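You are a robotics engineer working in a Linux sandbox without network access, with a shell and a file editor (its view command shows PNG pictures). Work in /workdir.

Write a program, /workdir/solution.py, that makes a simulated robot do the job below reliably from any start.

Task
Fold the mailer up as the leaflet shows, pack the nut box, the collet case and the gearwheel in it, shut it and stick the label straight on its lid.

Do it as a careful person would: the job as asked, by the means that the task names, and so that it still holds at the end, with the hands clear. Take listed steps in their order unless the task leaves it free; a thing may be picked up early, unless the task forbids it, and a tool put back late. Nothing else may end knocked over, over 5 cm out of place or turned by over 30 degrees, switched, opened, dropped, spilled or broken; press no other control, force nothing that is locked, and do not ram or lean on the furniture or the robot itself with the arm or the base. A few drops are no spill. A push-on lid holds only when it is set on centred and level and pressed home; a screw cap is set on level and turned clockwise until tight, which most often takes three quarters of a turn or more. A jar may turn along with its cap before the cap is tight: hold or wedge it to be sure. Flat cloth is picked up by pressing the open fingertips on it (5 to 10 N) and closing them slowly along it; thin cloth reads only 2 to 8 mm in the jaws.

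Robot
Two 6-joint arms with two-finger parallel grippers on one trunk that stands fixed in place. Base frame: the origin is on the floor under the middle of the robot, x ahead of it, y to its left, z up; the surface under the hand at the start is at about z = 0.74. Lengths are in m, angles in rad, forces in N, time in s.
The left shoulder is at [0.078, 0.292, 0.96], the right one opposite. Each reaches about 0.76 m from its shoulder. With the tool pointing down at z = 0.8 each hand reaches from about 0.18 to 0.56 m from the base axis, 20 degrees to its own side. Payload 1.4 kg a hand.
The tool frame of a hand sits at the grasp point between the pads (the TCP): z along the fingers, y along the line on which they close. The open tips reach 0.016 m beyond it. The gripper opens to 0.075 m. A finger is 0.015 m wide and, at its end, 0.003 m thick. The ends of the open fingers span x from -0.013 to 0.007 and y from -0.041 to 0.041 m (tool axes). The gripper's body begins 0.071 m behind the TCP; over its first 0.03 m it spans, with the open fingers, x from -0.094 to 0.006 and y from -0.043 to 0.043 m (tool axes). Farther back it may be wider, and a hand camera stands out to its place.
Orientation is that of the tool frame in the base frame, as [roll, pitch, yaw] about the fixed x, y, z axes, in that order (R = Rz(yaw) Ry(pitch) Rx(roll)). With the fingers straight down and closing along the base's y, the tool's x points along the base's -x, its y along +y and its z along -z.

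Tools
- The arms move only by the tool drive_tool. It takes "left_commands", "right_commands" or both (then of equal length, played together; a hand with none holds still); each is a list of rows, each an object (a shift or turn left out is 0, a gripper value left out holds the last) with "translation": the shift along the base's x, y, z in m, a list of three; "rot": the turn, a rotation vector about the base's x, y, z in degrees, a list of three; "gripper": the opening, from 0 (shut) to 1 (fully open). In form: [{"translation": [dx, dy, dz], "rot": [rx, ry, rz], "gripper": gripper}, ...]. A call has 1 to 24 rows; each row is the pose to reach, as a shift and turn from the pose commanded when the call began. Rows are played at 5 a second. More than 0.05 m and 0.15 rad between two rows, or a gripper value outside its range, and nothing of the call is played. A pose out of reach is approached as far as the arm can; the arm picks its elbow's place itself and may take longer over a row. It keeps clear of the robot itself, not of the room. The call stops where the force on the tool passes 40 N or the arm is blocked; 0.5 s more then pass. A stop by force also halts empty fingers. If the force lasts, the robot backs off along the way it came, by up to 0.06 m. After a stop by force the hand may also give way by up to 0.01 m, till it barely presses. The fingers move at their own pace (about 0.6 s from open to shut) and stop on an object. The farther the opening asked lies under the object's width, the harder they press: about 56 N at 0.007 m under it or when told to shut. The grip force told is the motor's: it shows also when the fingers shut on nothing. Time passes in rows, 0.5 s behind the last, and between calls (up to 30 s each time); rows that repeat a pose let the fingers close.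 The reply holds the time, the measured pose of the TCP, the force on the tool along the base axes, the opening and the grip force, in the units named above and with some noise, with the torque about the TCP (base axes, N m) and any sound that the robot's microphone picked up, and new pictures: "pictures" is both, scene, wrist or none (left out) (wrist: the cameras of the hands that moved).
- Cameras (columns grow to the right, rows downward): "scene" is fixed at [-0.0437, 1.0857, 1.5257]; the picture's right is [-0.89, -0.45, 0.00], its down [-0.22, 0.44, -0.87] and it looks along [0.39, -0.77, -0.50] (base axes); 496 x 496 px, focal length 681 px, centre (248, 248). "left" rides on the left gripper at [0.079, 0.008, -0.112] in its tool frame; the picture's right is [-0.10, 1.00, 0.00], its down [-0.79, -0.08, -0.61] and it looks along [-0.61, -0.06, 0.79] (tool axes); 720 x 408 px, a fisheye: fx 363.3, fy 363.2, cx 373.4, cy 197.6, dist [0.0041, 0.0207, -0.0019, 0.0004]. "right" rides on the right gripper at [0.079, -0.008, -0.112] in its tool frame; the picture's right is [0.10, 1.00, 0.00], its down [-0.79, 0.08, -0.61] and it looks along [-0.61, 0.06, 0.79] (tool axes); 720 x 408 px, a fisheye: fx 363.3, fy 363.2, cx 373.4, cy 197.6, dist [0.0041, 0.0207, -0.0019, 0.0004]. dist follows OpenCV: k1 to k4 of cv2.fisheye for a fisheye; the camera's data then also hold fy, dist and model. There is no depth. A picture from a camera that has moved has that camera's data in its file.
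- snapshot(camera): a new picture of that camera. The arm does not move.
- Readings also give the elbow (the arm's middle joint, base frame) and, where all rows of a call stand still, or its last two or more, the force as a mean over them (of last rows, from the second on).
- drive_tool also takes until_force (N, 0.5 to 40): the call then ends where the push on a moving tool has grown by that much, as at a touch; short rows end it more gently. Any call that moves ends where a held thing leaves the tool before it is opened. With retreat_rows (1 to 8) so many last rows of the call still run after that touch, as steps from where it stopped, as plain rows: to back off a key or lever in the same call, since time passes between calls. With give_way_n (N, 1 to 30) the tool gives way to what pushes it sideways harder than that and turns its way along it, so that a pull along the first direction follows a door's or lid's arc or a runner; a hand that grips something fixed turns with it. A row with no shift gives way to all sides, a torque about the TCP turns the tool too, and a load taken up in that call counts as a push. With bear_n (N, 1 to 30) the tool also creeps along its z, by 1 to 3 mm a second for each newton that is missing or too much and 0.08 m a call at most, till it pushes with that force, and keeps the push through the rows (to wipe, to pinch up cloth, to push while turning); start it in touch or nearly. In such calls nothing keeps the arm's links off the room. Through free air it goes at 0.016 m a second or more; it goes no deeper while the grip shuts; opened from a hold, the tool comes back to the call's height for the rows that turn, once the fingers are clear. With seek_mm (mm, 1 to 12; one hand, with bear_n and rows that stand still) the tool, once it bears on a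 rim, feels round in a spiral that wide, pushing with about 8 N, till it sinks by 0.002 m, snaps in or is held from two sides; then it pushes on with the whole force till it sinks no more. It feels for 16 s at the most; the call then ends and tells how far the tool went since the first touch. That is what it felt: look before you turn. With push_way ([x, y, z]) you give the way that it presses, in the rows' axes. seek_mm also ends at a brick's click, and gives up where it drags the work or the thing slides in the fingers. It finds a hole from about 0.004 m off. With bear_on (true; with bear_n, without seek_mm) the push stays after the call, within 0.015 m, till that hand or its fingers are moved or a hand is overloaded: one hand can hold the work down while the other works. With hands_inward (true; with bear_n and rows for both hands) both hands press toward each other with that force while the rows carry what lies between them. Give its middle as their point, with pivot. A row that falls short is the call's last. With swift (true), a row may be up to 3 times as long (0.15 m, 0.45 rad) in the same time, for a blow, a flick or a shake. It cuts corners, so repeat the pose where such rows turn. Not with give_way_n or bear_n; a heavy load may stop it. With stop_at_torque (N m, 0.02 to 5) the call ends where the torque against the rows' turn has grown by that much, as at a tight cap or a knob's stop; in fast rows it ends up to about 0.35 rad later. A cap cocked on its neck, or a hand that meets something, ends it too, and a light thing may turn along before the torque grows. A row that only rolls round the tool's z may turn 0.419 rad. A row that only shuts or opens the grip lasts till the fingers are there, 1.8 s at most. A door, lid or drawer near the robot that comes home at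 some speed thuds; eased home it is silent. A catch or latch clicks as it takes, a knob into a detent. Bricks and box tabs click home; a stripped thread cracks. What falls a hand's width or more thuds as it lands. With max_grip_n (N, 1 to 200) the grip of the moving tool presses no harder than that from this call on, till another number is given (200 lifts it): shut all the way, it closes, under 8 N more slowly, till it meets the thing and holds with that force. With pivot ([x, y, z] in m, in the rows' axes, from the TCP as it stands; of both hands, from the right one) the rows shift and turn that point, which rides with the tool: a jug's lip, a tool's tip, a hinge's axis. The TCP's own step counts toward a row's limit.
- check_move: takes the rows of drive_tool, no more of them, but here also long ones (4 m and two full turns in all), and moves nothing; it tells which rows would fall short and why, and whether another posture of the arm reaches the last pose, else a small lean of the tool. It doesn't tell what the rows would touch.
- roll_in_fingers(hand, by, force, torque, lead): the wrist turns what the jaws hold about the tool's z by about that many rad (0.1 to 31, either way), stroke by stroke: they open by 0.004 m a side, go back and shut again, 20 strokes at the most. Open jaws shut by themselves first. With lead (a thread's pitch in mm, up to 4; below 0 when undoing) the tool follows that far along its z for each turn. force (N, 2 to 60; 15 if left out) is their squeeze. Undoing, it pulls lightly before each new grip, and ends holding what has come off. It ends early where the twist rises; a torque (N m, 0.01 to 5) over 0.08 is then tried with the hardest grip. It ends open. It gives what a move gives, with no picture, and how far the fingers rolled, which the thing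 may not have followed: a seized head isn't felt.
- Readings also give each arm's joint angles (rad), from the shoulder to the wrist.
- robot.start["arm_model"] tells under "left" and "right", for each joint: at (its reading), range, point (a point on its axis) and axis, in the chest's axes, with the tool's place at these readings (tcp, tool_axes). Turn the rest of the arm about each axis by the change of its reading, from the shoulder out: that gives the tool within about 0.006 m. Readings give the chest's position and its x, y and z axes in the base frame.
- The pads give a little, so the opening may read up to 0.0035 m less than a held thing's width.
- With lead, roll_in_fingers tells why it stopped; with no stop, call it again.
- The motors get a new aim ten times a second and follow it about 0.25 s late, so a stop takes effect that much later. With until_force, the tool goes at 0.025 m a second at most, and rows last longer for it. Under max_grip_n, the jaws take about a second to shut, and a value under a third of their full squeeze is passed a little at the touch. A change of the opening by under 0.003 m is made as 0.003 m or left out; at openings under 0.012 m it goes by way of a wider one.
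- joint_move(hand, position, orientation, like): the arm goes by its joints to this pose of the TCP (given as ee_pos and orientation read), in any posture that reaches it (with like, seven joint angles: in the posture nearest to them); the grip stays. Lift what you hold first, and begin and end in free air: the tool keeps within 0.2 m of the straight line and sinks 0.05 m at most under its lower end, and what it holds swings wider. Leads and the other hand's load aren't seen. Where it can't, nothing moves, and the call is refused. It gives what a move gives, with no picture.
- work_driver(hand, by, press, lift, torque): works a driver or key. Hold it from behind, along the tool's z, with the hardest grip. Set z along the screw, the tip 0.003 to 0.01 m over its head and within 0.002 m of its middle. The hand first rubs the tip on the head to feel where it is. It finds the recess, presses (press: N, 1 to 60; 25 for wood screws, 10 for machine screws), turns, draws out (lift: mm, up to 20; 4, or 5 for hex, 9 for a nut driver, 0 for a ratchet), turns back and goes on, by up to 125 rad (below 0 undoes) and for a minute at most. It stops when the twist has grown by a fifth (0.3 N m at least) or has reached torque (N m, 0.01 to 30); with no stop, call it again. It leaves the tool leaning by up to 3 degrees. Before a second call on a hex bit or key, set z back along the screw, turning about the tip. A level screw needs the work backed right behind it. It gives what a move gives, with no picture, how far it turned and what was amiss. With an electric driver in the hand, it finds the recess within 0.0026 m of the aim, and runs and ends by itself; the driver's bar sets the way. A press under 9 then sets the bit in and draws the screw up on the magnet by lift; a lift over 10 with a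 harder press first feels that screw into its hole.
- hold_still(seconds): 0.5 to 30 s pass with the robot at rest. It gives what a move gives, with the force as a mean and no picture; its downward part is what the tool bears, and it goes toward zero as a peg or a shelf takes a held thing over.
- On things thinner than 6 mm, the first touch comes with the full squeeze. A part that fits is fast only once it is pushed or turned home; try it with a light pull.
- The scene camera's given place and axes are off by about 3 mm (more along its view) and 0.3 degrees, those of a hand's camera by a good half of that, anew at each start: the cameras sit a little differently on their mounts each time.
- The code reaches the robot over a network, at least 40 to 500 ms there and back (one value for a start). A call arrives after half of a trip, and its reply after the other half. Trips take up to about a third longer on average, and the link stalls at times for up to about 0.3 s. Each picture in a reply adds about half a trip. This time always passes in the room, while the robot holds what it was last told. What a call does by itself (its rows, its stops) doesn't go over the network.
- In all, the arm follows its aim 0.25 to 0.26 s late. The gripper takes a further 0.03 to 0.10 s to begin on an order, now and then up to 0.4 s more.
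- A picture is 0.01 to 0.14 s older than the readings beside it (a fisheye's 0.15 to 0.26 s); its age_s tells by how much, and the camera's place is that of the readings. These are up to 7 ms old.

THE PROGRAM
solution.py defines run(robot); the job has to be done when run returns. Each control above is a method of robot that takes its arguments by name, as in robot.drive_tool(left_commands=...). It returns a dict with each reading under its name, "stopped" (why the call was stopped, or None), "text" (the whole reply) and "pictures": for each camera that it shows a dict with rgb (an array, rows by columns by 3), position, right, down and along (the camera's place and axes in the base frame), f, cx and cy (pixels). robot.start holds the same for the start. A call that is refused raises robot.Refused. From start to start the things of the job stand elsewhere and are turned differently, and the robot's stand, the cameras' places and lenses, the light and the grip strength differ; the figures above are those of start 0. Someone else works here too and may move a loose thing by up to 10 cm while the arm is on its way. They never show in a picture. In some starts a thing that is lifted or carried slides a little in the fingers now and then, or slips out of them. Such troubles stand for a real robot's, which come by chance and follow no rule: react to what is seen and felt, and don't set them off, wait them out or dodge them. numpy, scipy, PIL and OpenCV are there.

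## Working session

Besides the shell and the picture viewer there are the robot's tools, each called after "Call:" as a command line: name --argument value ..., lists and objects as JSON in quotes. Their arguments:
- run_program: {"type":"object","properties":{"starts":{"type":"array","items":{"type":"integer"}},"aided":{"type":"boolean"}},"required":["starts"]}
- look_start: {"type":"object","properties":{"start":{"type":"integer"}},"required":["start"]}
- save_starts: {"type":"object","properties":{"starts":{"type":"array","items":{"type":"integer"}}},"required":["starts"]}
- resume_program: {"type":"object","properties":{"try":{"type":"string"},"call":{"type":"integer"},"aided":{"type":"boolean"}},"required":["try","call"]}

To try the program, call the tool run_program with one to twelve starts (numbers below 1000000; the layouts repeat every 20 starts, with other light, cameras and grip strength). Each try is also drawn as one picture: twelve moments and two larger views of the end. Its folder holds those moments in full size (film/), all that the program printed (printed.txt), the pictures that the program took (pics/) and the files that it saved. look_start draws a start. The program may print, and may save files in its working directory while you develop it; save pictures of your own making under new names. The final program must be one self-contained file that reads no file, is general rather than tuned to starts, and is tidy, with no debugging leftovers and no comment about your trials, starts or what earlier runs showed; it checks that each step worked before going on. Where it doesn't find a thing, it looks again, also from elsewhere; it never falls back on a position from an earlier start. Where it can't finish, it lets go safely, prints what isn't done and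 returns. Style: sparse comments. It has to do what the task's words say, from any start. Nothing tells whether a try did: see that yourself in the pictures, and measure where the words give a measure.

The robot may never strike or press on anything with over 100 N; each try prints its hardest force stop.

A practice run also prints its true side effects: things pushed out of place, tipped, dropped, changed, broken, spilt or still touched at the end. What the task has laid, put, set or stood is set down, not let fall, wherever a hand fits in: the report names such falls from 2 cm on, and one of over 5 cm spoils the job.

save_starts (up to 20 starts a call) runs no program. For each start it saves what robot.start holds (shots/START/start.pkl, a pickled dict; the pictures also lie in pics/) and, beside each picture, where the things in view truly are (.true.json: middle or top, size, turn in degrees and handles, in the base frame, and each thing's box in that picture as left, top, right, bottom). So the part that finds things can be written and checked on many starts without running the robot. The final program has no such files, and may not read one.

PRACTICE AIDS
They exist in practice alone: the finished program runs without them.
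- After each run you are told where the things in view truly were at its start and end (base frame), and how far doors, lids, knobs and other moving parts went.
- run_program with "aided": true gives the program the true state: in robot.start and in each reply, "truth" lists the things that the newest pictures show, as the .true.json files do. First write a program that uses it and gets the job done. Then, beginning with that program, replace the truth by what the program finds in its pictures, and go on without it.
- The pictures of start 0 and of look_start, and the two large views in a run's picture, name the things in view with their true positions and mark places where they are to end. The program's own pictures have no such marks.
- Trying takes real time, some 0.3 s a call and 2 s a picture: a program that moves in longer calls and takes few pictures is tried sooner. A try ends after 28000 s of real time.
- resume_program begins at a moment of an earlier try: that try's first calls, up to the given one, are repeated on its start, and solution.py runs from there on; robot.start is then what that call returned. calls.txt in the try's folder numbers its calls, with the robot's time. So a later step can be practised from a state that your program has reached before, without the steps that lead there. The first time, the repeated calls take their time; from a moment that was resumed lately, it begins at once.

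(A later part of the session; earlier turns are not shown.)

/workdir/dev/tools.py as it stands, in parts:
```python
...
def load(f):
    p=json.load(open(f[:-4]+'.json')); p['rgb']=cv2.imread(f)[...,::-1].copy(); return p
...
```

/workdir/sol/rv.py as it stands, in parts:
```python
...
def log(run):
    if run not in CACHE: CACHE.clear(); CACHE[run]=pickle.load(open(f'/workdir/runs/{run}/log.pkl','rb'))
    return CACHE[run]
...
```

```bash
cd /workdir/sol; sed -n 300,555p p4.py
```

```text
        for arm in self.arms:
            self.stand_by(arm)
        blocks, here, choices, level = self.blocks(8, ('table', 'mailer')), self.frame, [], dict.fromkeys(self.arms, 0)
        via = self.way_round(spot)
        for share in (1, 0.5, 0):
            end = between(via, spot, share)
            rated = [[(max(self.tightness(arm, [G(arm, frame, point, 8) for frame in (here, via, end)], 56, blocks),
                           self.bench[0, 3] + BENCH_EDGE + 20 - apply(here, point)[0]), point)
                      for point in np.array(SLIDE_POINTS) * [1, arm.side, 1]] for arm in self.arms]
            choices += [(max(a, b, 0) + abs(p[0] - q[0]) / 30 + (p[1] - q[1]) / 100 - 6 * share, end, p, q)
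                        for a, p in rated[0] for b, q in rated[1] if abs(p[0] - q[0]) < 0.35 * (p[1] - q[1])]
        _, spot, *points = min(choices, key=lambda choice: choice[0])
        points = dict(zip(self.arms, points))
        for arm in self.arms:
            self.travel(arm, G(arm, here, points[arm], wide, 35), 56, hold=0, max_grip_n=40)
        both([(here, wide, 6)], 0, 0, hold=1)
        both([(here, wide)], 0, 4, hold=1, step=1)
        level = {arm: -np.clip(arm.lag()[2], -7, 7) for arm in self.arms}
        both([(here, 4), (here, 0)], 4.5, 3, hold=2, step=2)
        if self.lag(self.left)[1] - self.lag(self.right)[1] > 20:  # a fingertip has gone over the edge
            spot = here
        else:
            both([(via, 0), (spot, 0)], 4.5, 2.5, hold=3, step=5, turn=1.5)
        self.eye.expect_at(spot, 15, 6)
        both([(spot, 0)], 0, 0, hold=2)
        both([(spot, 8, 4), (spot, 12, 40)], 0, 0, step=10)
        self.frame = spot
        self.stand_by(self.left)
        return self.right

    def hold_front(self, arm, spot):
        """Pinch the front wall from the side, carry the mailer to this spot and hold it down there."""
        def G(z):
            wall = pose([-51.5, 0, 0], ry(min(self.folds['front'], 90) - 90))
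            return self.frame @ wall @ inv(self.frame) @ self.tip_at(arm, 0, arm.side * 45, z, -arm.side * 90, 48)

        if self.holds_at(arm, G(50)):
            return
        self.release()
        self.travel(arm, back(G(85), 20), 40, hold=0, max_grip_n=22)
        self.go(arm, [back(G(70), 10), G(50)], hold=2, step=15)
        self.pinch(arm, 22)
        self.frame = spot
        self.eye.expect_at(spot, 8, 4)
        self.go(arm, G(52), hold=3, step=10, turn=3)
        if np.linalg.norm(self.lag(arm)[:2]) > 3:
            self.go(arm, force=np.clip(0.2 * self.lag(arm), -2, 2) * [1, 1, 0], hold=3)
        self.go(arm, G(50), -(8 if len(self.latched) == 6 else 1) * UP, hold=3)
        self.take_hold(arm, (-51.5, arm.side * 45))

    # Front and back wall

    def raise_front(self):
        self.bring_to('front')
        arm, start, ear = self.right, self.folds['front'], self.folds['right front ear']
        if start < 5:
            self.press(self.left, 15, 10, -82, 42, roll=-16)
            self.pry(arm, (-78, -80), -90, 48, 32 if ear > 4 else 28, 7)  # lets the fingertip under the ear's edge
            self.expect(front=(10, 7), right_front_ear=(9, 5))
            self.pry(arm, (-51.5, -108), 180, 62, 36, 6.5, 1.7, -4)
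        else:
            self.press(self.left, 20, 68, -86, 40, roll=-8)
            if start > 45 and ear > 4:
                self.expect(front=(42, 10), right_front_ear=(1, 4))
                self.flatten_ear(arm, start)
            else:
                self.expect(front=(78, 28), left_front_ear=(-8, 8), right_front_ear=(-2, 12))
                self.push_front(arm, start)
        self.look(arm, 'front', first=1)

    def flatten_ear(self, arm, wall):
        """A creased ear props the front wall on the side panel, so it is pushed back."""
        def G(ear):
            T = unfold(pose(), {'front': wall, 'right front ear': ear})['right front ear']
            return self.place(arm, apply(T, [-70, -126, CARD]) + [3, 0, 0], pitched(90, 10), [4, 0, 16])

        self.travel(arm, back(G(45), 0, 55), hold=0, max_grip_n=20)
        self.go(arm, G(45), hold=1, step=15)
        self.go(arm, [G(20), G(-12)], (-5, 0, -1), hold=2, step=5)
        self.body.wait(4)
        self.go(arm, [G(30), back(G(30), 0, 55)], [ZERO])

    def push_front(self, arm, start):
        edge, depth = Edge(self, arm, (-51.5, -48), 180, 65, 26), min(65 * sin(start), 22)
        G = lambda angle, out=0, up=0: edge.at(angle, 8, 60, depth, out, up)
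        down = -2.5 * UP * (start < 12)
        self.travel(arm, G(start, 14, depth + 20), 60, hold=0, max_grip_n=40)
        self.go(arm, G(start, 12), down, hold=1, step=6)
        self.go(arm, G(start), edge.force(0, 3.5 + 2 * cos(start)) + down / 2, hold=2)
        angles = np.linspace(start, 78, int((78 - start) / 5) + 2)[1:]
        self.go(arm, [G(a) for a in angles], [edge.force(a / 2, 3.5 * cos(a) + 2.5, 1) for a in angles], hold=1)
        face = lambda angle, up=0: edge.at(angle, 8, 60, up=up, inset=13)
        self.overfold(arm, lambda a: (face(a), edge.way(min(a, 138) + 90)), [90, 110, 120, 132, 140, 147])
        self.go(arm, [face(a) for a in (110, 85, 68)], [ZERO], hold=2)
        self.go(arm, face(68, 70))

    def raise_back(self):
        self.bring_to('back')
        if self.folds['back'] >= 28:
            self.push_back()
        elif self.folds['right wing'] >= 7:
            self.lift_back()
        else:
            self.stand_by(self.right)
            self.press(self.left, 150, 18, -70, 32)
            self.expect(right_wing=(14, 10))
            self.pry(self.right, (178, -72.5), -90, 55.5, 40, 8)
        self.look(self.right, 'back', 'lid', 'right wing')

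    def lift_back(self):
        """Use the right wing as a handle to lift the lid and the back wall."""
        arm, start = self.right, min(self.folds['right wing'], 45)
        self.press(self.left, 150, 18, -70, 32)
        self.expect(right_wing=(10, 18))
        edge, depth = Edge(self, arm, (178, -72.5), -90, 55.5, 14), min(55.5 * sin(start) + 1.5, 25)
        self.travel(arm, edge.at(start, 12, 54, depth, 12, 35), 54, hold=0, max_grip_n=7)
        self.go(arm, edge.at(start, 12, 54, depth, 10, 5), hold=1)
        self.go(arm, edge.at(start, 12, 54, depth, 10), -3 * UP, hold=1, step=1.5)
        self.go(arm, edge.at(start, 12, 54, depth), edge.force(0, 5) - 2 * UP, hold=2)
        angles = np.linspace(start, 55, 9)[1:]
        self.go(arm, [edge.at(a, np.interp(a, [20, 55], [12, 35]), 54, np.interp(a, [30, 55], [depth, 20])) for a in angles],
                [edge.force(a / 2, np.interp(a, [10, 40], [5, 2]), 0.7) for a in angles], hold=1)
        openings = [54, 41, 28, 17, 6]
        self.go(arm, [edge.at(55, 35, opening, 20, up=1) for opening in openings], [ZERO], openings)
        self.pinch(arm, 7)
        self.press(self.left, -3, 45, -90, 35, 18)
        self.expect(back=(38, 16), lid=(0, 4), right_back_ear=(0, 4), left_back_ear=(0, 4))

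        def G(wall, wing, skew):
            along = np.array([-sin(skew), cos(skew), 0])
            T = unfold(pose(), {'back': wall, 'right wing': wing})['right wing']
            return self.place(arm, apply(T, [177, -116, 1.5]), T[:3, :3] @ np.c_[np.cross(UP, along), UP, along], [-3, 0, 8])

        angles = [2, 5, 8, 12, 16, 20, *range(25, 66, 5), *range(68, 89, 4)]
        self.go(arm, [G(a, np.interp(a, [0, 55, 88], [55, 42, 8]), np.interp(a, [0, 88], [-14, 44])) for a in angles],
                [(1 + a / 100) * np.array([-sin(a), 0, cos(a)]) for a in angles], hold=1)
        self.go(arm, G(88, -3, 44), hold=2, max_grip_n=20)
        self.body.wait(5)
        self.go(arm, [G(80, -3, 44), G(72, 0, 44), G(66, 3, 42)], [ZERO], hold=1)
        self.go(arm, opening=60, hold=2)
        self.go(arm, back(arm.goal, 50))

    def push_back(self):
        """Hook the flap's edge, draw the lid over and stroke down it to the back wall."""
        arm = self.right
        self.press(self.left, 0, 188, -90, 38, 20)
        x, _, z = apply(unfold(pose(), self.folds)['flap'], [273.5, 0, 1.5]) - [51.5, 0, 1.5]
        start, reach = math.degrees(math.atan2(z, x)), math.hypot(x, z)
        self.expect(back=(80, 16), lid=(4, 6), flap=(2, 5), right_back_ear=(0, 5), left_back_ear=(0, 5))
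        way = lambda a: np.array([cos(a), 0, sin(a)])

        def G(radius, angle, yaw=0, pitch=0, depth=0):
            return self.place(arm, [51.5, 5, 1.5] + radius * way(angle), pitched(yaw, pitch), [4, 0, 16 - depth])

        self.travel(arm, G(reach + 23, start + 5, 20, 30), hold=0, max_grip_n=20)
        self.go(arm, G(reach + 18, start, 20, np.interp(start, [40, 75], [34, 22]), 28), hold=1)
        angles = np.linspace(start, 100, 9)
        self.go(arm, [G(reach - (a - start) / 20, a, 20 - (a - start) / 4, np.interp(a, [40, 75, 100], [32, 20, 4]), 28)
                      for a in angles], [0.9 * way(a + 90) - np.interp(a, [50, 80], [1, 0]) * way(a) for a in angles], hold=1)
        stroke = (192, 110), (150, 108), (105, 112), (97, 125), (75, 122), (57, 120)
        self.go(arm, [G(*station) for station in stroke], [1.8 * way(210)], step=12, hold=1)
        self.overfold(arm, lambda a: (G(55, a), way(a + 90)), [125, 130, 136, 142])
        self.go(arm, [G(58, 115), G(65, 95), G(90, 80), G(130, 70, 0, 5), G(190, 66, 0, 15), G(250, 68, 10, 25)],
                [ZERO], step=20)

    # Ears and sides

    def hold_for(self, arm):
        """The other hand holds the mailer down while this one works on its side."""
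        self.bring_to(arm.name)
        if arm is self.right:
            return self.press(self.left, -8, 55, -90, 38, 20)
        G = lambda z: self.place(self.right, [-24, -80, z], pitched(0, 41), RAIL)
        if not self.holds_at(self.right, G(68)):
            self.release()
            self.travel(self.right, back(G(110), 40), 30, hold=0, max_grip_n=22)
            self.go(self.right, [G(100), G(74)], hold=1, step=15)
            self.go(self.right, G(69), -4 * UP, step=1)
            self.pinch(self.right, 22)
            self.right.torque = self.frame[:3, :3] @ [-700, 0, 0]
            self.go(self.right, G(68), (2, 0, -20), hold=5)
            self.take_hold(self.right, (-10, -80))

    def fold_ear(self, arm, wall):
        self.hold_for(arm)
        ear, end = f'{arm.name} {wall} ear', 1 if wall == 'back' else -1
        start, standing = self.folds[ear], self.folds[wall]
        self.eye.expect(ear, 80, 28)
        self.eye.expect(wall, standing, 1 if self.latched else 9)

        def path(angle, gap=0):
            if wall == 'front':
                R = leaning(arm.side, np.interp(angle, [0, 60], [115, 92]), 87, 45)
            else:
                R = leaning(arm.side, *(np.interp(angle, [-8, 20, 50, 90, 120, 143], values) for values in (
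                    [45, 28, 2, -35, -42, -60], [90, 80, 70, 55, 56, 50], [38, 50, 52, 52, 53, 48])))
            # The finger's friction draws the back wall upright as long as it slides downward.
            x = 51.5 + np.interp(angle, [45, 140], [33, 21] if wall == 'back' else [13, 17])
            folds = {ear: angle, wall: np.interp(angle, [0, 35], [standing, 90])}
            return self.touch(arm, ear, end * x, arm.side * (119, 112, 107)[self.attempt % 3], R, folds, gap)

        G = path(start, 10)[0]
        self.travel(arm, back(G, 40, 15), hold=0, max_grip_n=20)
        self.go(arm, G, hold=1, step=15)
        angles = [start] + [a for a in (10, 20, 30, 45, 60, 75, 90, 105, 120, 130, 143) if a > start + 3]
        self.go(arm, [path(a)[0] for a in angles], [path(a)[1] * (0.7 + a / 150) for a in angles], step=8, hold=1)
        self.body.wait(7)
        self.go(arm, [path(a)[0] for a in (120, 100, 80, 68)] + [path(64, 4)[0]], [ZERO], step=20)
        self.go(arm, back(arm.goal, 50, 30))
        self.look(arm, ear, wall)

    def stand_wall(self, arm, wall):
        """Nudge a wall upright; the friction in its crease keeps it there."""
        end, start = 1 if wall == 'back' else -1, self.folds[wall]
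        R = leaning(arm.side, 5, 90, 30) if wall == 'back' else leaning(arm.side, 100, 87, 40)
        spot = (arm.name + ' wing', 148, arm.side * 88) if wall == 'back' else (wall, -83.5, arm.side * 70)
        G = lambda angle, gap=0: self.touch(arm, *spot, R, {wall: angle}, gap)[0]
        beside = self.shifted(G(start, 12), 0, arm.side * 50, 10)
        self.travel(arm, beside, hold=0)
        self.go(arm, G(start, 12), hold=1)
        self.go(arm, [G(start), G(94)], (-1.5 * end, 0, 0), hold=3, step=6)
        self.go(arm, [G(start, 12), beside], [ZERO])
        self.eye.expect(wall, 82, 8)

    def fold_side(self, arm):
        """One action toward a latched side: crease the inner wall, then the outer one, then roll it over."""
        self.hold_for(arm)
        name, s = arm.name, arm.side
        outer, inner = self.folds[name + ' outer'], self.folds[name + ' inner'] + self.folds[name + ' top']
        slanting = [wall for wall in ('back', 'front') if self.folds[wall] < (80 if inner < 8 or outer >= 36 else 68)]
        if slanting and self.nudges < 2 + (outer >= 36) + self.failures:
            self.nudges += 1
            for wall in slanting:
                self.stand_wall(arm, wall)
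        elif inner < 8:
            self.eye.expect(name + ' inner', 20, 12)
            self.pry(arm, (-33, s * 153.5), s * 90, 64.6, 50, 8)
        elif inner < 84 and outer < 8:
            self.eye.expect(name + ' inner', 88, 28)
            self.eye.expect(name + ' top', 5, 2)
            self.swing(arm, (-25, s * 155.1), 63, inner + 1, 170, lambda a: np.interp(a, [90, 150], [25, 10]), 1.2, 18, 6)
        elif outer < 8:
            self.eye.expect(name + ' outer', 20, 12)
            self.swing(arm, (-28, s * 83.2), 72.5, 1, 52, lambda a: 18, 2.5, 22, 2)
        elif outer < 36:
            self.eye.expect(name + ' outer', 50, 14)
            self.swing(arm, (-28, s * 83.2), 72.5, outer + 1, 92, lambda a: 25, 2.5, 24, 6)
        else:
            self.eye.expect(name + ' outer', 55, 14)
            self.eye.expect(name + ' inner', 92, 10)
            self.eye.expect(name + ' top', 15, 12)
            self.roll_over(arm, outer, min(inner, 102))
            self.latch(arm)
        self.look(arm, name + ' outer', name + ' inner')

    def roll_over(self, arm, outer, rolled):
```

```bash
cd /workdir/sol; cat mk; cat rp.py; cat rv.py; ls; cat dev*.py | head -220
```

```text
#!/usr/bin/env python3
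# mk [final] | mk KEY=VALUE ... [cp=RUN:N]
import sys,pickle,base64,glob,py_compile
src=''.join(open(f'/workdir/sol/p{i}.py').read() for i in(1,2,3,4)); O=dict(TMAX='4000',LAST='99',FIX='12',SCENE='1',FILM='()',CP='None'); extra=''
if sys.argv[1:]!=['final']:
    for a in sys.argv[1:]:
        k,v=a.split('=',1)
        if k=='cp':
            C=[]
            for w in v.split(','):
                r,n=w.split(':'); r=r if 'start' in r else r.replace('_','_start'); L=pickle.load(open(glob.glob(f'/workdir/runs/{r}/log.pkl')[0],'rb')); e=[e for e in L['acts']+([dict(cp=L['last'],n=L['calls'][-1]['n'],t=L['calls'][-1]['t'],step=L['acts'][-1]['step'],what='end')] if 'last' in L else []) if e['n']<=int(n)][-1]
                C.append(dict(start=L['start'],cp=e['cp'],n=e['n'],step=e['step'],t=e['t'],run=r)); print('resume',r,'at call',e['n'],e['what'])
            O['CP']='pickle.loads(__import__("zlib").decompress(__import__("base64").b64decode(%r)))'%base64.b64encode(__import__('zlib').compress(pickle.dumps(C)))
        elif k=='x': extra=open(v).read()
        else: O[k]=v
    src+=open('/workdir/sol/wrap.py').read()+''.join(f'{k}={v}\n' for k,v in O.items())+extra
open('/workdir/solution.py','w').write(src); py_compile.compile('/workdir/solution.py',doraise=True)
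# rp.py RUNGLOB [a|s|c N0 N1|f]: actions / sees / calls / finds
import sys,pickle,glob,os
exec(open('/workdir/sol/p1.py').read()); np.set_printoptions(suppress=True,precision=1,linewidth=200)
def sh(h): return h.replace('left ','L').replace('right ','R').replace('front ear','fe').replace('back ear','be').replace('outer','o').replace('inner','i').replace('wing','w').replace('top','t')
def logs(pat):
    for f in sorted(glob.glob(f'/workdir/runs/{pat.replace("_","_start") if "start" not in pat else pat}{"" if "_" in pat else "_*"}/log.pkl'),key=lambda f:(f.split('/')[-2].split('_')[0],int(f.split('start')[-1].split('/')[0].split('_')[0])%20)): yield f.split('/')[-2],pickle.load(open(f,'rb'))
def short(t):
    a,b=t.rsplit(' @',1); b=b.split(' '); return a[:24]+('..'+a[-34:] if len(a)>60 else a[24:])+' @'+'.'.join(b[0].split('.')[-2:])+' '+b[-1]
def v(x): return '('+','.join('%.0f'%a for a in x)+')'
def seeline(e):
    d='' if e['TF'] is None else v([*(e['frame']-e['TF'])[:2,3],heading(e['frame'])-heading(e['TF'])])
    return f"n{e['n']}{e['arm'][0]}{'' if e['ok'] else ' FAIL'} {e['fit']:.2f} {d} "+' '.join(f"{sh(h)} {e['folds'][h]:.0f}/{t:.0f}" for h,t in e['tf'].items() if abs(e['folds'][h]-t)>5)
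def changes(L):
    cur={}; out=[]
    for i,a in enumerate(L['acts']):
        n1=L['acts'][i+1]['n'] if i+1<len(L['acts']) else 1e9; old=dict(cur); peak={}
        for c in L['calls']:
            if a['n']<c['n']<=n1 and c['truth']:
                for t in c['truth']:
                    k=NAMES.get(t['name'][7:])
                    if k and 'now' in t: cur[k]=t['now']; peak[k]=max(peak.get(k,-9),t['now'])
        out.append((a,n1,' '.join(f"{sh(k)}{x:.0f}"+(f"^{peak[k]:.0f}" if peak.get(k,-99)>x+8 else '') for k,x in cur.items() if abs(x-old.get(k,0))>4 or peak.get(k,-99)>max(x,old.get(k,0))+8)))
    return out
NAMES={'front wall':'front','back wall':'back','lid':'lid','tuck flap':'flap'}
for _w in('left','right'): NAMES.update({f'{_w} {a}':f'{_w} {b}' for a,b in(('front ear',)*2,('back ear',)*2,('outer wall','outer'),('wall top','top'),('inner wall','inner'),('lid wing','wing'))})
if __name__=='__main__':
  mode=(sys.argv[2:] or ['a'])[0]; n0,n1=map(int,sys.argv[3:5]) if sys.argv[3:] else (0,99999)
  for name,L in logs(sys.argv[1]):
    print('==',name,L.get('end','')[-300:],'t%.0f'%L['calls'][-1]['t'])
    if mode=='a':
        print(' | '.join(f"{a['step']}@{a['n']} {ch}"+(" !!"+short(a["trouble"]) if a['trouble'] else '') for a,_,ch in changes(L) if n0<=a['step']<=n1))
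    if mode in'sS':
        o=[seeline(e) for e in L['sees'] if n0<=e['n']<=n1 and (mode=='S' or not e['ok'] or any(abs(e['folds'][h]-t)>7 for h,t in e['tf'].items()))]; print(len(L['sees']),'; '.join(o))
    if mode=='f':
        print('; '.join(f"n{e['n']} {e['name'][:3]} "+('none' if e['T'] is None else 'untrue'+v(e['T'][:2,3]) if e['true'] is None else v([*(e['T']-e['true'])[:2,3],(heading(e['T'])-heading(e['true'])+90)%180-90][:2 if e['name'][0]=='g' else 3])) for e in L['finds'] if n0<=e['n']<=n1 and (e['T'] is not None or e['true'] is not None)))
    if mode=='c':
        for c in L['calls']:
            if n0<=c['n']<=n1:
                o=f"{c['n']} {c['t']:.0f} {'.'.join(c['where'][-2:])} {c['tool'][:4] if c['tool']!='drive_tool' else ''}"; R=c['frame'][:3,:3]
                for h in c['moved']:
                    a=c['arms'][h]; g=apply(a['goal'],a['contact']); o+=f" {h}{v(apply(inv(c['frame']),g))} lag{v((g-apply(a['pose'],a['contact']))@R)} z{apply(a['pose'],a['contact'])[2]-740:.1f} f{v(a['force']@R)} o{a['opening']:.0f}"
                tf={NAMES[t['name'][7:]]:t['now'] for t in c['truth'] or [] if t['name'][7:] in NAMES and 'now' in t}
                m=[t for t in c['truth'] or [] if t['name']=='mailer']
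                if m: o+=' M'+v([1e3*m[0]['centre'][0]-c['frame'][0,3],1e3*m[0]['centre'][1]-c['frame'][1,3],m[0]['yaw']+90-heading(c['frame']),m[0].get('tilt',0)])
                print(o,' '.join(f'{sh(k)}{x:.0f}' for k,x in tf.items() if abs(x)>3 and abs(x-90)>2.5),c['stopped'] or '',*c['heard'])
# rv.py RUN:N ... : replays looks and draws them
import sys,json,pickle,glob,time
exec(''.join(open(f'/workdir/sol/p{i}.py').read() for i in(1,2,3,4))); exec(open('/workdir/sol/wrap.py').read().split('_real_call,')[0])
_t=open('/workdir/sol/tv.py').read(); exec(_t[_t.index('def drawview'):_t.index('NAMES=')]); np.set_printoptions(suppress=True,precision=1,linewidth=200)
import rp
CACHE={}
def log(run):
    if run not in CACHE: CACHE.clear(); CACHE[run]=pickle.load(open(f'/workdir/runs/{run}/log.pkl','rb'))
    return CACHE[run]
def num(run,n):
    a=sorted({int(f.split('/')[-1].split('_')[0]) for f in glob.glob(f'/workdir/runs/{run}/pics/*.png')}); b=[c['n'] for c in log(run)['calls'] if c.get('pic',c['truth'] is not None)]
    return a[1:][b.index(n)] if len(a)-1>=len(b) else a[b.index(n)]
def picture(run,n,cam):
    n=num(run,n)
    f=f'/workdir/runs/{run}/pics/{n:03d}_{cam}'; p=json.load(open(f+'.json')); p['rgb']=cv2.imread(f+'.png')[...,::-1].copy(); return p
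def restore(run,state):
    class R: start=log(run)['start']
    j=Job(R); load_job(j,state); return j
def replay(run,e):
    j=restore(run,e['before']); v=View(getattr(j,e['arm']),picture(run,e['n'],e['arm'])); ok=j.see(v,e['flat'])
    return j,v,dict(e,ok=ok,fit=j.eye.fit,frame=j.frame,folds=j.folds)
if __name__=='__main__':
    ims=[]
    for a in sys.argv[1:]:
        run,n=a.split(':'); n=int(n); run=run if 'start' in run else run.replace('_','_start'); e=[e for e in log(run)['sees'] if e['n']==n]
        if e:
            j,v,r=replay(run,e[0]); print(run,rp.seeline(r),' '.join(f'{rp.sh(h)}{x:.0f}' for h,x in e[0]['tf'].items() if abs(x)>3)); ims.append(drawedges(j.eye,v,drawview(j.eye,v,a)))
        else:
            n=min((c['n'] for c in log(run)['calls'] if c['pic']),key=lambda k:abs(k-n)); a+=f'>{n}'
            f=sorted(glob.glob(f'/workdir/runs/{run}/pics/{num(run,n):03d}_*.png'))[0]; im=cv2.imread(f)
            if im.shape[0]==496: im=cv2.resize(im[130:400,60:496] if len(sys.argv)<8 else im[150:360,100:470],(720,408),interpolation=cv2.INTER_CUBIC)
            cv2.putText(im,a,(4,16),0,0.55,(0,255,255),1); ims.append(im)
    if len(ims)>4: ims=[cv2.resize(i,None,fx=.7,fy=.7,interpolation=cv2.INTER_AREA) for i in ims]
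    sheet(ims,2 if len(ims)<5 else 3)
cal.pkl
curves.pkl
dry.py
dv.py
dv0.py
e1.py
e2.py
e3.py
e4.py
e5.py
e6.py
e7.py
e8.py
ed.py
ev.py
fv.py
mk
old
opt.py
p1.py
p2.py
p3.py
p4.keep
p4.py
rec.py
rp.py
rv.py
s1.py
sc.py
t0.py
t1.py
t10.py
t11.py
t12.py
t13.py
t14.py
t15.py
t2.py
t20.py
t21.py
t22.py
t23.py
t3.py
t30.py
t31.py
t32.py
t33.py
t34.py
t35.py
t36.py
t37.py
t38.py
t39.py
t4.py
t40.py
t41.py
t42.py
t43.py
t44.py
t45.py
t46.py
t47.py
t48.py
t49.py
t5.py
t50.py
t51.py
t52.py
t53.py
t54.py
t55.py
t56.py
t57.py
t6.py
t60.py
t61.py
t62.py
t63.py
t64.py
t65.py
t66.py
t67.py
t7.py
t8.py
t9.py
tv.py
wrap.py
x1.py
x2.py
x3.py
xp.py
xq
xx.pycat: 'dev*.py': No such file or directory
```

```bash
cd /workdir/sol; cat wrap.py; export OMP_NUM_THREADS=1 OPENBLAS_NUM_THREADS=1; python3 rp.py 129_97 c 218 232; python3 rp.py 129_87 f 0 90;  python3 rp.py 129_87 a 0 2
```

```text
# ================================================================ dev wrapper
import pickle, sys, traceback, time
NAMES={'front wall':'front','back wall':'back','lid':'lid','tuck flap':'flap'}
for _w in('left','right'): NAMES.update({f'{_w} {a}':f'{_w} {b}' for a,b in(('front ear',)*2,('back ear',)*2,('outer wall','outer'),('wall top','top'),('inner wall','inner'),('lid wing','wing'))})
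class Done(BaseException): pass
LOG=dict(calls=[],sees=[],acts=[],finds=[]); D=dict(n=0,t=0,truth=None,job=None,folds={})
ARMKEYS='q reading opening load command goal force torque contact cast in_step'.split()
def dump_job(job):
    import copy
    d={k:v for k,v in vars(job).items() if k not in('body','left','right','arms','eye','holder','start')}
    return copy.deepcopy(dict(job=d,holder=job.holder and job.holder.name,state=job.eye.state,doubt=job.eye.doubt,clicks=job.body.clicks,arms=[{k:getattr(a,k) for k in ARMKEYS} for a in job.arms]))
def load_job(job,s):
    import copy; s=copy.deepcopy(s)
    vars(job).update(s['job']); job.holder=s['holder'] and getattr(job,s['holder']); job.eye.state[:]=s['state']; job.eye.doubt=s['doubt']; job.body.clicks=s['clicks']
    for a,d in zip(job.arms,s['arms']): vars(a).update(d)
def stack():
    names=[]; f=sys._getframe(2)
    while f and f.f_code.co_name not in('achieve','run'):
        if f.f_code.co_name not in('go','move','play','<lambda>','both','_call','_see','act','_find','<genexpr>'): names.append(f'{f.f_code.co_name}:{f.f_lineno}')
        f=f.f_back
    return names[::-1]
def tfolds(truth): return {NAMES[t['name'][7:]]:t['now'] for t in truth or [] if t['name'][7:] in NAMES and 'now' in t}
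def tframe(truth,name='mailer'):
    m=[t for t in truth or [] if t['name']==name]
    return on_table(1e3*m[0]['centre'][0],1e3*m[0]['centre'][1],m[0]['yaw']+90*(name=='mailer')) if m else None
_real_call,_real_see,_real_find=Body.call,Hands.see,find_thing
def _call(body,tool,**k):
    if tool=='hold_still' and SCENE and k['seconds']>=2 and 'latch' not in ''.join(stack()): _call(body,'snapshot',camera='scene')
    if tool=='drive_tool' and any(w in ''.join(stack()[-2:]) for w in FILM): k['pictures']='scene'
    r=_real_call(body,tool,**k); D['n']+=1; D['t']=r.get('clock',D['t']); D['truth']=r.get('truth') if r.get('pictures') else None; job=D['job']
    LOG['calls'].append(dict(n=D['n'],t=D['t'],tool=tool,where=stack(),stopped=r.get('stopped'),heard=re.findall('heard.*',r['text']),truth=D['truth'],pic=bool(r.get('pictures')),frame=job.frame,moved=[h[0] for h in('left','right') if h+'_commands' in k],
        arms={a.name[0]:dict(goal=a.goal,pose=a.pose(),contact=a.contact,force=a.force,felt=r.get(a.name+'_wrist_force'),opening=a.opening,grip=r.get(a.name+'_gripper_force'),q=a.q) for a in body.arms}))
    if D['t']>TMAX: raise Done
    return r
def _see(job,view,flat=False):
    before=dump_job(job); t=time.process_time(); ok=_real_see(job,view,flat); tf=tfolds(D['truth']); fixed=[]; folds=dict(job.folds)
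    for h,v in tf.items():
        if FIX and abs(job.folds[h]-v)>FIX: job.eye.expect(h,v,2); fixed.append(h)
    job.folds=job.eye.folds
    LOG['sees'].append(dict(n=D['n'],t=D['t'],arm=view.arm.name,flat=flat,before=before,ok=ok,fit=getattr(job.eye,'fit',0),frame=job.frame,folds=folds,doubt=np.sqrt(np.diag(job.eye.doubt)),truth=D['truth'],tf=tf,TF=tframe(D['truth']),fixed=fixed,where=stack(),cpu=time.process_time()-t,state=job.eye.state.copy()))
    return ok
def _find(view,name,h,where):
    T=_real_find(view,name,h,where); LOG['finds'].append(dict(n=D['n'],arm=view.arm.name,name=name,h=h,T=T,true=tframe(D['truth'],name.split('drooping ')[-1]),where=stack(),job=dump_job(D['job']) if T is None or 'label' in name or 'inside' in ''.join(stack()) else None)); return T
Body.call,Hands.see,find_thing=_call,_see,_find
def save(): pickle.dump(LOG,open('log.pkl','wb'))
def begin(robot):
    global CP
    if CP: CP=min(CP,key=lambda c:abs(c['t']-robot.start['clock'])); print('from',CP['run'],CP['n'])
    start=CP['start'] if CP else {k:v for k,v in robot.start.items() if k not in('pictures','truth')}
    class R:
        def __getattr__(s,k): return start if k=='start' else getattr(robot,k)
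    LOG['start']=start; job=D['job']=Job(R())
    if CP: load_job(job,CP['cp']); D['n']=CP['n']; D['t']=CP['t']
    return job
EXP={}
def run(robot):
    job=begin(robot); end='finished'
    if CP and CP['run'] in EXP:
        try: EXP[CP['run']](job)
        except Exception: print(traceback.format_exc()[-400:])
        LOG['end']='exp'; return save()
    try:
        for i,(what,done,action,most) in enumerate(job.steps()):
            if CP and i<CP['step']: continue
            if i>LAST: end='last'; break
            def act():
                e=dict(step=i,what=what,n=D['n'],t=D['t'],cp=dump_job(job),trouble=None); LOG['acts'].append(e); save()
                try: action()
                except (Trouble,robot.Refused) as x:
                    e['trouble']=str(x)[:150]+' @'+'.'.join(f'{f.name}:{f.lineno}' for f in traceback.extract_tb(x.__traceback__)[1:] if f.name not in('go','move','play'))+f' n{D["n"]}'
                    if SCENE: job.body.call('snapshot',camera='scene')
                    raise
            if not job.achieve(done,act,most): end='NOT DONE '+what; break
        else: job.finish()
    except Done: end='time at '+what
    except Exception: end=traceback.format_exc()[-500:]
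    LOG['end']=end; LOG['last']=dump_job(job); save()
    print(f'{end} t{D["t"]:.0f} troubles {sum(bool(a["trouble"]) for a in LOG["acts"])}')
== 129_start97 NOT DONE folding the right back ear in t1263
218 615 bring_to:1468.release:1085  l(-2,216,79) lag(0,-1,3) z75.7 f(0,0,0) o0  
219 621 stand_by:1019.travel:1012  l(-6,269,234) lag(-9,20,63) z171.3 f(0,0,0) o0  
220 624 stand_by:1019.travel:1012  l(-6,269,234) lag(0,-0,2) z232.1 f(0,0,0) o0  
221 630 hold_front:1545.travel:1012  r(-63,-60,104) lag(-12,28,-16) z120.0 f(0,0,0) o40  
222 633 hold_front:1545.travel:1012  r(-63,-60,104) lag(1,-0,1) z103.2 f(0,0,0) o40  
223 635 bring_to:1474.hold_front:1546  r(-58,-45,56) lag(-1,-1,-2) z57.9 f(0,0,0) o40  
224 639 hold_front:1547.pinch:1118  r(-58,-45,56) lag(-0,-1,-0) z56.7 f(0,0,0) o3  
225 641 bring_to:1474.hold_front:1550  r(-58,-45,58) lag(35,48,1) z57.2 f(0,0,0) o3  stopped in row 6 (right hand): the force on the tool passed its limit at 40 N (the readings are from after the stop); the commanded pose is now the measured one
226 641  snap M(-33,-46,0,0) front85 Rbe-6 back80 Rw15 
227 643 travel:1008.get_in_step:398 join  
228 646 stand_by:1019.travel:1012  l(-55,269,234) lag(-1,2,0) z233.5 f(0,0,0) o0  
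229 647 travel:1008.get_in_step:398 join  
230 652 look:1050.travel:1012  r(-20,-170,173) lag(51,-30,46) z127.6 f(0,0,0) o3  
231 657 look:1050.travel:1012  r(-20,-170,173) lag(0,-3,-0) z173.1 f(0,0,0) o3  
232 657 look:1051.snap:1022 snap M(32,-172,-23,29) front76 Rbe-6 back76 Rw15 
== 129_start87 finished t2287
n1 nut none; n1 col none; n1 gea none; n1 lab none; n2 nut (-2,1,0); n2 col (-4,0,1); n2 gea none; n6 nut none; n6 col none; n6 gea none; n6 lab none; n8 nut none; n8 col none; n8 gea (-6,2); n8 lab (-7,-1,-90); n10 nut (-5,4,-1); n10 col (-4,6,-1); n10 gea (-5,2); n10 lab (-8,-1,90); n14 nut (-5,0,0); n14 col (-5,-1,0); n14 gea none; n16 nut none; n16 col none; n16 gea none; n18 nut none; n18 col none; n18 gea none; n22 nut (-7,3,0); n22 col (-7,3,-0); n22 gea none; n24 nut (-8,1,0); n33 nut (-9,1,0); n33 col (-7,1,0); n33 gea (-9,3); n37 nut (-7,3,0); n37 col (-7,1,-0); n37 gea (-8,3); n41 gea none; n51 nut (-7,3,-0); n51 col (-7,2,-1); n51 gea (-8,3); n55 gea none; n65 nut (-7,2,0); n65 col (-8,2,0); n65 gea (-8,3); n69 gea none; n79 nut (-8,3,0); n79 col (-8,2,-1); n79 gea (-8,3); n83 gea (-8,3)
== 129_start87 finished t2287
0@0  | 1@20  | 1@33  !!the gearwheel is no longer there @park:1452.pick:1403 n41 | 1@49  !!the gearwheel is no longer there @park:1452.pick:1403 n55 | 1@63  !!the gearwheel is no longer there @park:1452.pick:1403 n69 | 1@77  | 2@93 Rfe10^25 front12^30 | 2@122 Lfe-7 Rfe-4 front85^143
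```

```bash
cd /workdir/sol; export OMP_NUM_THREADS=1 OPENBLAS_NUM_THREADS=1; cat > t70.py <<'E'
import sys,pickle,glob,numpy as np
np.set_printoptions(suppress=True,precision=2,linewidth=200)
for a in sys.argv[1:]:
    r,n=a.split(':'); n=int(n); L=pickle.load(open(glob.glob(f'/workdir/runs/{r.replace("_","_start")}/log.pkl')[0],'rb')); print(a)
    for c in L['calls']:
        if n-3<=c['n']<=n+1:
            print(c['n'],c['where'][-1],*[f"{h} felt{np.array(c['arms'][h]['felt'])} q{c['arms'][h]['q']}" for h in 'lr'],(c['stopped'] or '')[:30])
E
python3 t70.py 129_97:225 125_70:448 121_25:454; grep -n "^225\|^224" -A0 /workdir/runs/129_start97/calls.txt | cut -c1-900; python3 rv.py 129_87:41 129_87:55 129_87:69 129_87:83; python3 rp.py 129_90 a 10 12; python3 rp.py 129_90 f 580 700
```

```text
129_97:225
222 travel:1012 l felt[-0.3  0.6  0. ] q[0.48 0.2  1.57 1.41 1.61 0.21] r felt[ 0.2  0.7 -0.1] q[ 0.2  -0.3   2.72  0.41  0.81 -1.33] 
223 hold_front:1546 l felt[-1.3  0.6 -0.2] q[0.48 0.2  1.57 1.41 1.61 0.21] r felt[-0.4 -0.6  0.4] q[ 0.28 -0.05  2.81 -0.01  0.83 -1.23] 
224 pinch:1118 l felt[-0.4  0.1  0. ] q[0.48 0.2  1.57 1.41 1.61 0.21] r felt[-0.4 -0.2 -0.4] q[ 0.29 -0.05  2.82 -0.02  0.83 -1.22] 
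225 hold_front:1550 l felt[-0.4 -0.9  0.1] q[0.48 0.2  1.57 1.41 1.61 0.21] r felt[ 0.  -0.8 -0.7] q[ 0.41  0.04  2.73 -0.12  0.88 -1.08] stopped in row 6 (right hand):
224:224 639.2 s drive_tool
225:225 641.2 s drive_tool
== 129_start90 finished t2381
10@497 Rw9 | 10@533  | 11@536  !!the collet case has been moved @pack:1830.pick:1406 n543 | 11@552  | 11@574  !!the collet case is not in the fingers @put_in:1838.check_grip:1418 n594 | 11@604  !!the collet case is not in the fingers @pick:1414.check_grip:1418 n620 | 11@630  | 11@652  !!the collet case is not in the fingers @put_in:1838.check_grip:1418 n673 | 11@683  | 11@708  | 12@711  | 12@729 
== 129_start90 finished t2381
n580 col none; n582 col none; n585 col (-8,-2,-2); n585 gea (-7,-5); n587 col (-8,-5,-2); n607 col none; n609 col none; n611 col none; n614 col (-9,-2,-2); n614 gea (-7,-5); n616 col (-8,-2,-1); n633 col none; n635 col none; n637 col none; n641 col (-8,-2,-2); n641 gea (-7,-5); n643 col (-9,-2,-2); n652 col (-8,-2,-2); n652 gea (-8,-6); n656 col none; n658 col none; n660 col none; n663 col (-8,-2,-2); n663 gea (-7,-5); n665 col (-8,-5,-2); n686 col none; n688 col none; n690 col none; n693 col (-9,-1,-2); n693 gea (-8,-4); n695 col (-8,-4,-2)Traceback (most recent call last):
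  File "/workdir/sol/t70.py", line 7, in <module>
    print(c['n'],c['where'][-1],*[f"{h} felt{np.array(c['arms'][h]['felt'])} q{c['arms'][h]['q']}" for h in 'lr'],(c['stopped'] or '')[:30])
                 ~~~~~~~~~~^^^^
IndexError: list index out of range
```

View /workdir/v/a.png

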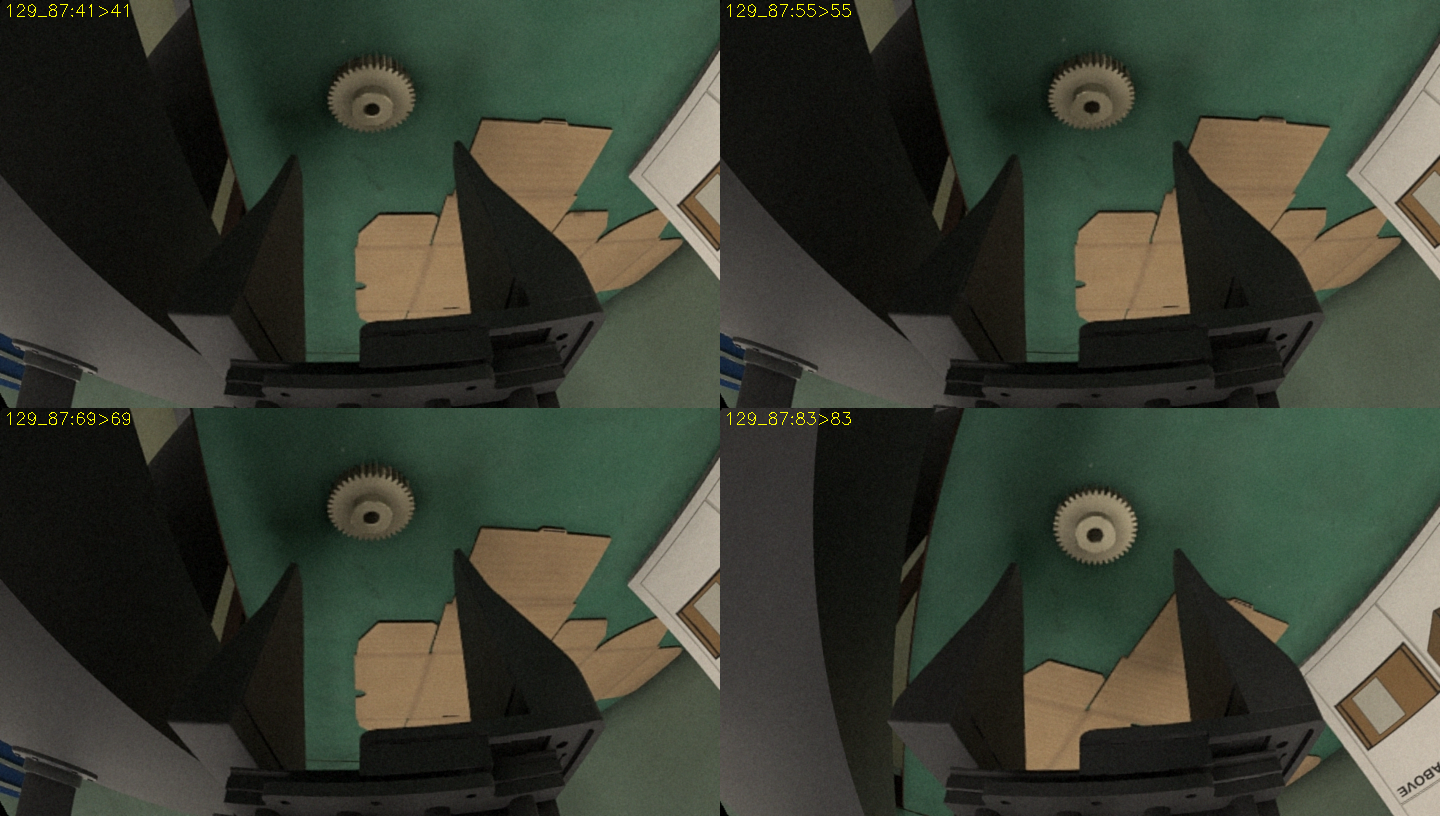

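```bash
cd /workdir/sol; export OMP_NUM_THREADS=1 OPENBLAS_NUM_THREADS=1; sed -i "s/c\['where'\]\[-1\]/c['where'][-1:]/" t70.py; python3 t70.py 125_70:448 121_25:454; cat p2.py | sed -n '1,110p'; grep -n "^def \|^class " p2.py
```

```text
125_70:448
445 ['travel:993'] l felt[-0.8  0.3  0.9] q[ 0.34  0.28  2.5  -0.17  1.33  0.48] r felt[-0.6 -0.7 23. ] q[ 0.5   0.39  2.53 -0.5   1.9   0.34] 
446 ['swing:1164'] l felt[-2.3  2.3  6.3] q[ 0.35  0.41  2.51 -0.32  1.34  0.49] r felt[-0.8  1.2 20.1] q[ 0.5   0.39  2.53 -0.5   1.9   0.34] 
447 ['swing:1166'] l felt[-1.5  3.6  9.8] q[ 0.35  0.41  2.52 -0.33  1.34  0.5 ] r felt[-1.3  1.  21.8] q[ 0.5   0.39  2.53 -0.5   1.9   0.34] 
448 ['swing:1168'] l felt[-1.3 -0.3 -0.5] q[ 0.38  0.41  2.51 -0.33  1.35  0.52] r felt[ 0.6 -1.2  1.9] q[ 0.5   0.38  2.53 -0.52  1.9   0.33] stopped in row 10 (left hand):
449 [] l feltNone q[ 0.38  0.41  2.51 -0.33  1.35  0.52] r feltNone q[ 0.5   0.38  2.53 -0.52  1.9   0.33] 
121_25:454
451 ['roll_over:1717'] l felt[-0.8  0.6  1.4] q[ 0.49  0.19  2.67 -0.55  1.42  0.77] r felt[-4.2 -0.5 25.3] q[ 0.61  0.46  2.39 -0.29  1.94  0.41] 
452 ['roll_over:1722'] l felt[-0.1 -1.1  1.9] q[ 0.44  0.56  2.72 -1.2   1.21  0.99] r felt[-3.7 -1.  25.5] q[ 0.61  0.46  2.39 -0.29  1.94  0.41] 
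453 ['roll_over:1722'] l felt[0.3 2.4 0.5] q[ 0.75  0.35  2.31 -0.17  1.74  0.83] r felt[-4.2 -0.9 24.8] q[ 0.61  0.46  2.39 -0.29  1.94  0.41] 
454 ['roll_over:1722'] l felt[-0.1  0.4 -0.7] q[0.86 0.49 2.   0.27 2.   0.81] r felt[-0.1 -0.2  0.1] q[ 0.61  0.46  2.39 -0.3   1.93  0.42] stopped in row 8 (right hand):
455 [] l feltNone q[0.86 0.49 2.   0.27 2.   0.81] r feltNone q[ 0.61  0.46  2.39 -0.3   1.93  0.42] 


# ---------------------------------------------------------------- pictures

TABLE_TINT = np.array([-0.43, 0, -0.19])


def small_move(v):
    return pose(v[:3], rotv(v[3:]))


def twist(axis, point):
    return np.r_[np.cross(point, axis), axis]


def twists_of(T):
    """Shifts along and turns about the axes of a frame."""
    return [np.r_[a, 0, 0, 0] for a in T[:3, :3].T] + [twist(a, T[:3, 3]) for a in T[:3, :3].T]


def sample(image, uv):
    uv = uv.astype(np.float32)
    return cv2.remap(image, uv[..., 0], uv[..., 1], cv2.INTER_LINEAR)


def changed(values, index, value):
    return np.r_[values[:index], value, values[index + 1:]]


def climb(score, start, steps, halvings):
    """Pattern search for the best score."""
    x, steps = np.array(start, float), np.array(steps, float)
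    best = score(x)
    for _ in range(halvings + 1):
        for _ in range(8):
            before = best
            for i in np.flatnonzero(steps):
                for sign in (1, -1):
                    trial = changed(x, i, x[i] + sign * steps[i])
                    value = score(trial)
                    if value > best:
                        x, best = trial, value
                        break
            if best == before:
                break
        steps /= 2
    return x, best


class View:
    """A picture from a hand camera, with its colour cast taken out and the hands masked."""

    def __init__(self, arm, picture):
        self.arm, self.q, self.reading, self.opening = arm, arm.q, arm.reading, arm.opening
        self.focal, self.centre = np.array([picture['f'], picture['fy']]), np.array([picture['cx'], picture['cy']])
        self.lens = np.r_[picture['dist'][::-1], 1]
        axes = Rotation.from_matrix(np.transpose([picture['right'], picture['down'], picture['along']])).as_matrix()
        self.mount = inv(arm.reading) @ pose(1e3 * np.array(picture['position']), axes)
        self.slip = np.zeros(6)
        self.place()
        log = np.log(cv2.GaussianBlur(picture['rgb'].astype(np.float32), (0, 0), 0.8) + 4)
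        tint = (log - log[..., 1:2])[::4, ::4]
        table = (np.abs(tint - TABLE_TINT).max(2) < 0.17) & (log[::4, ::4, 1] > 3.9)
        if table.sum() > 300:
            arm.cast = np.median(tint[table], 0) - TABLE_TINT + np.percentile(log[::4, ::4, 1][table], 70)
        log -= np.float32(arm.cast)
        self.light, self.red, self.blue = log.mean(2), log[..., 0] - log[..., 1], log[..., 2] - log[..., 1]
        self.card = np.clip(np.minimum((self.red - self.blue - 0.17) / 0.15, (self.red + 0.13) / 0.12), -1, 1)
        solid = lambda mask, size: cv2.morphologyEx(np.uint8(mask), cv2.MORPH_OPEN, np.ones((size, size))) > 0
        self.free = np.float32(~solid((self.light < -0.55) & (np.abs(self.red) < 0.16) & (np.abs(self.blue) < 0.2), 5))
        for hand, margin in ((arm, 1.5), (arm.other, 6)):
            self.mask_hand(hand, margin)
        red, blue = cv2.blur(self.red, (5, 5)), cv2.blur(self.blue, (5, 5))
        brown = (self.card > -0.5) & ((red < np.interp(self.light, [-1, -0.5], [0, 0.04])) | (blue > -0.8 * red))
        self.clear = self.free * ~solid(brown, 7)
        card = self.card * self.clear - 0.5 * (self.free - self.clear)
        self.coarse = cv2.resize(card, None, fx=1 / 3, fy=1 / 3, interpolation=cv2.INTER_AREA)

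    def place(self):
        self.camera = (self.arm.corrected(self.q, self.reading) @ self.mount
                       @ small_move(self.arm.errors[17:]) @ small_move(self.slip))

    def mask_hand(self, hand, margin):
        corners = np.vstack([np.eye(3), -np.eye(3)]) @ self.camera[:3, :3].T
        for part in hand_parts(hand.opening):
            part = part[:12] if hand is self.arm else part[:14]
            P = (apply(hand.pose(), part[:, :3])[:, None] + (part[:, 3, None, None] + margin) * corners).reshape(-1, 3)
            P = P[apply(inv(self.camera), P)[:, 2] > 10]
            if len(P) > 2:
                cv2.fillConvexPoly(self.free, cv2.convexHull(np.int32(self.project(P))), 0)

    def project(self, P):
        Y = (P - self.camera[:3, 3]) @ self.camera[:3, :3]
        r = np.hypot(Y[..., 0], Y[..., 1]) + 1e-9
        t = np.minimum(np.arctan2(r, Y[..., 2]), 1.6)
        return self.centre + self.focal * Y[..., :2] * (t * np.polyval(self.lens, t * t) / r)[..., None]

    def rays(self, uv):
        xy = (uv - self.centre) / self.focal
        t = r = np.linalg.norm(xy, axis=-1, keepdims=True) + 1e-9
        for _ in range(5):
            t = r / np.polyval(self.lens, t * t)
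        return np.concatenate([np.sin(t) * xy / r, np.cos(t)], -1) @ self.camera[:3, :3].T

    def at_height(self, uv, z):
        rays = self.rays(uv)
        return self.camera[:3, 3] + rays * (z - self.camera[2, 3]) / np.minimum(rays[..., 2:], -1e-3)

    def across(self, P, along, outward):
        """For points on edges: their pixels, the edges' normals there, and how twists shift the edges."""
8:def small_move(v):
12:def twist(axis, point):
16:def twists_of(T):
21:def sample(image, uv):
26:def changed(values, index, value):
30:def climb(score, start, steps, halvings):
50:class View:
123:def strongest(steps, reach):
132:def falls(profiles):
138:def edge_samples():
151:def panel_map():
158:def carries(hinge, name):
174:def first_hit(T, origin, rays):
184:def index_of(hinge):
188:class Tracker:
396:def prism(outline, *heights):
400:def rectangle(length, width):
410:def colour_of(view, name):
425:def fill(view, like, P):
438:def find_thing(view, name, height, where):
```

```bash
cd /workdir/sol; sed -n '/^# -.*things/,$p' p2.py | tail -n 110; python3 - <<'E'
import pickle,numpy as np
L=pickle.load(open('/workdir/runs/129_start97/log.pkl','rb')); print(np.array(L['start']['arm_model']['right']['range']))
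E
```

```text
# ---------------------------------------------------------------- loose things

def prism(outline, *heights):
    return np.array([(x, y, z) for x, y in outline for z in heights])


def rectangle(length, width):
    return [(a * length / 2, b * width / 2) for a in (-1, 0, 1) for b in (-1, 0, 1)]


SHAPES = {'nut box': prism(rectangle(56, 36), 0, 17), 'collet case': prism(rectangle(59, 37), 0, 10),
          'gearwheel': prism([(19 * cos(a), 19 * sin(a)) for a in range(0, 360, 20)], 8, 12),
          'label': prism(rectangle(85, 60), 0), 'drooping label': prism(rectangle(85, 60), 0) @ ry(24).T}
ITEMS = list(SHAPES)[:3]


def colour_of(view, name):
    """How much each pixel looks like this thing, from -1 to 1; print and small parts are closed over."""
    if name == 'nut box':
        like = (view.blue - view.red - 0.65) / 0.3
    elif name == 'collet case':
        like = np.minimum(view.red + 0.15, cv2.dilate(view.red + view.blue, np.ones((11, 11))) - 0.15) / 0.1
    elif name == 'gearwheel':
        like = np.minimum(np.minimum(view.light + 0.1, view.red + 0.2) / 0.1, (0.4 - view.red + view.blue) / 0.06)
    else:
        like = np.minimum((view.light - 0.15) / 0.15, (0.14 - np.maximum(np.abs(view.red), -view.blue)) / 0.05)
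    size = int(np.clip(4800 / (view.camera[2, 3] - TABLE), 17, 45) / (3 if name == 'gearwheel' else 1)) | 1
    disc = cv2.getStructuringElement(cv2.MORPH_ELLIPSE, (size, size))
    return cv2.morphologyEx(np.clip(cv2.medianBlur(like, 3), -1, 1), cv2.MORPH_CLOSE, disc)


def fill(view, like, P):
    """The summed likeness within the outline of these points, and the outline's area."""
    hull = cv2.convexHull(np.float32(view.project(P)))[:, 0]
    low, high = np.int32(hull.min(0)) - 1, np.int32(hull.max(0)) + 3
    low, high = np.maximum(low, 0), np.minimum(high, like.shape[::-1])
    if (high <= low).any():
        return 0, 1
    mask = np.zeros(4 * (high - low)[::-1], np.uint8)
    cv2.fillConvexPoly(mask, np.int32((hull - low + 0.375) * 64), 255, shift=4)
    mask = cv2.resize(mask, tuple(high - low), interpolation=cv2.INTER_AREA)
    return (mask * like[low[1]:high[1], low[0]:high[0]]).sum() / 255, cv2.contourArea(hull)


def find_thing(view, name, height, where):
    """The pose of a thing that lies at this height and at a point that `where` accepts, or None."""
    like, shape = colour_of(view, name) * view.free, SHAPES[name]
    posed = lambda p: pose([p[0], p[1], height], rz(p[2]))
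    score = lambda p: fill(view, like, apply(posed(p), shape))[0]
    _, _, stats, centres = cv2.connectedComponentsWithStats(np.uint8(like > 0))
    best, found = 0.6, None
    for area, centre in zip(stats[1:, 4], view.at_height(centres[1:], height + shape[:, 2].mean())):
        if area < 80 or not where(centre) or not 0.4 < area / fill(view, like, apply(posed(centre), shape))[1] < 1.8:
            continue
        starts = [np.r_[centre[:2], yaw] for yaw in (range(-60, 91, 30) if name != 'gearwheel' else [0])]
        place, inside = climb(score, max(starts, key=score), [4, 4, 8 * (name != 'gearwheel')], 4)
        size = fill(view, like, apply(posed(place), shape))[1]
        spill = fill(view, np.maximum(like, 0), apply(posed(place), 1.5 * shape))[0] - inside
        if (inside - 0.5 * spill) / size > best:
            best, found = (inside - 0.5 * spill) / size, posed(place)
    return found
[[-2.58309  3.01942]
 [-1.53589  2.05949]
 [ 0.       0.     ]
 [ 0.03491  3.05433]
 [-1.53589  1.53589]
 [ 0.03491  3.10669]
 [-2.05949  2.05949]]
```

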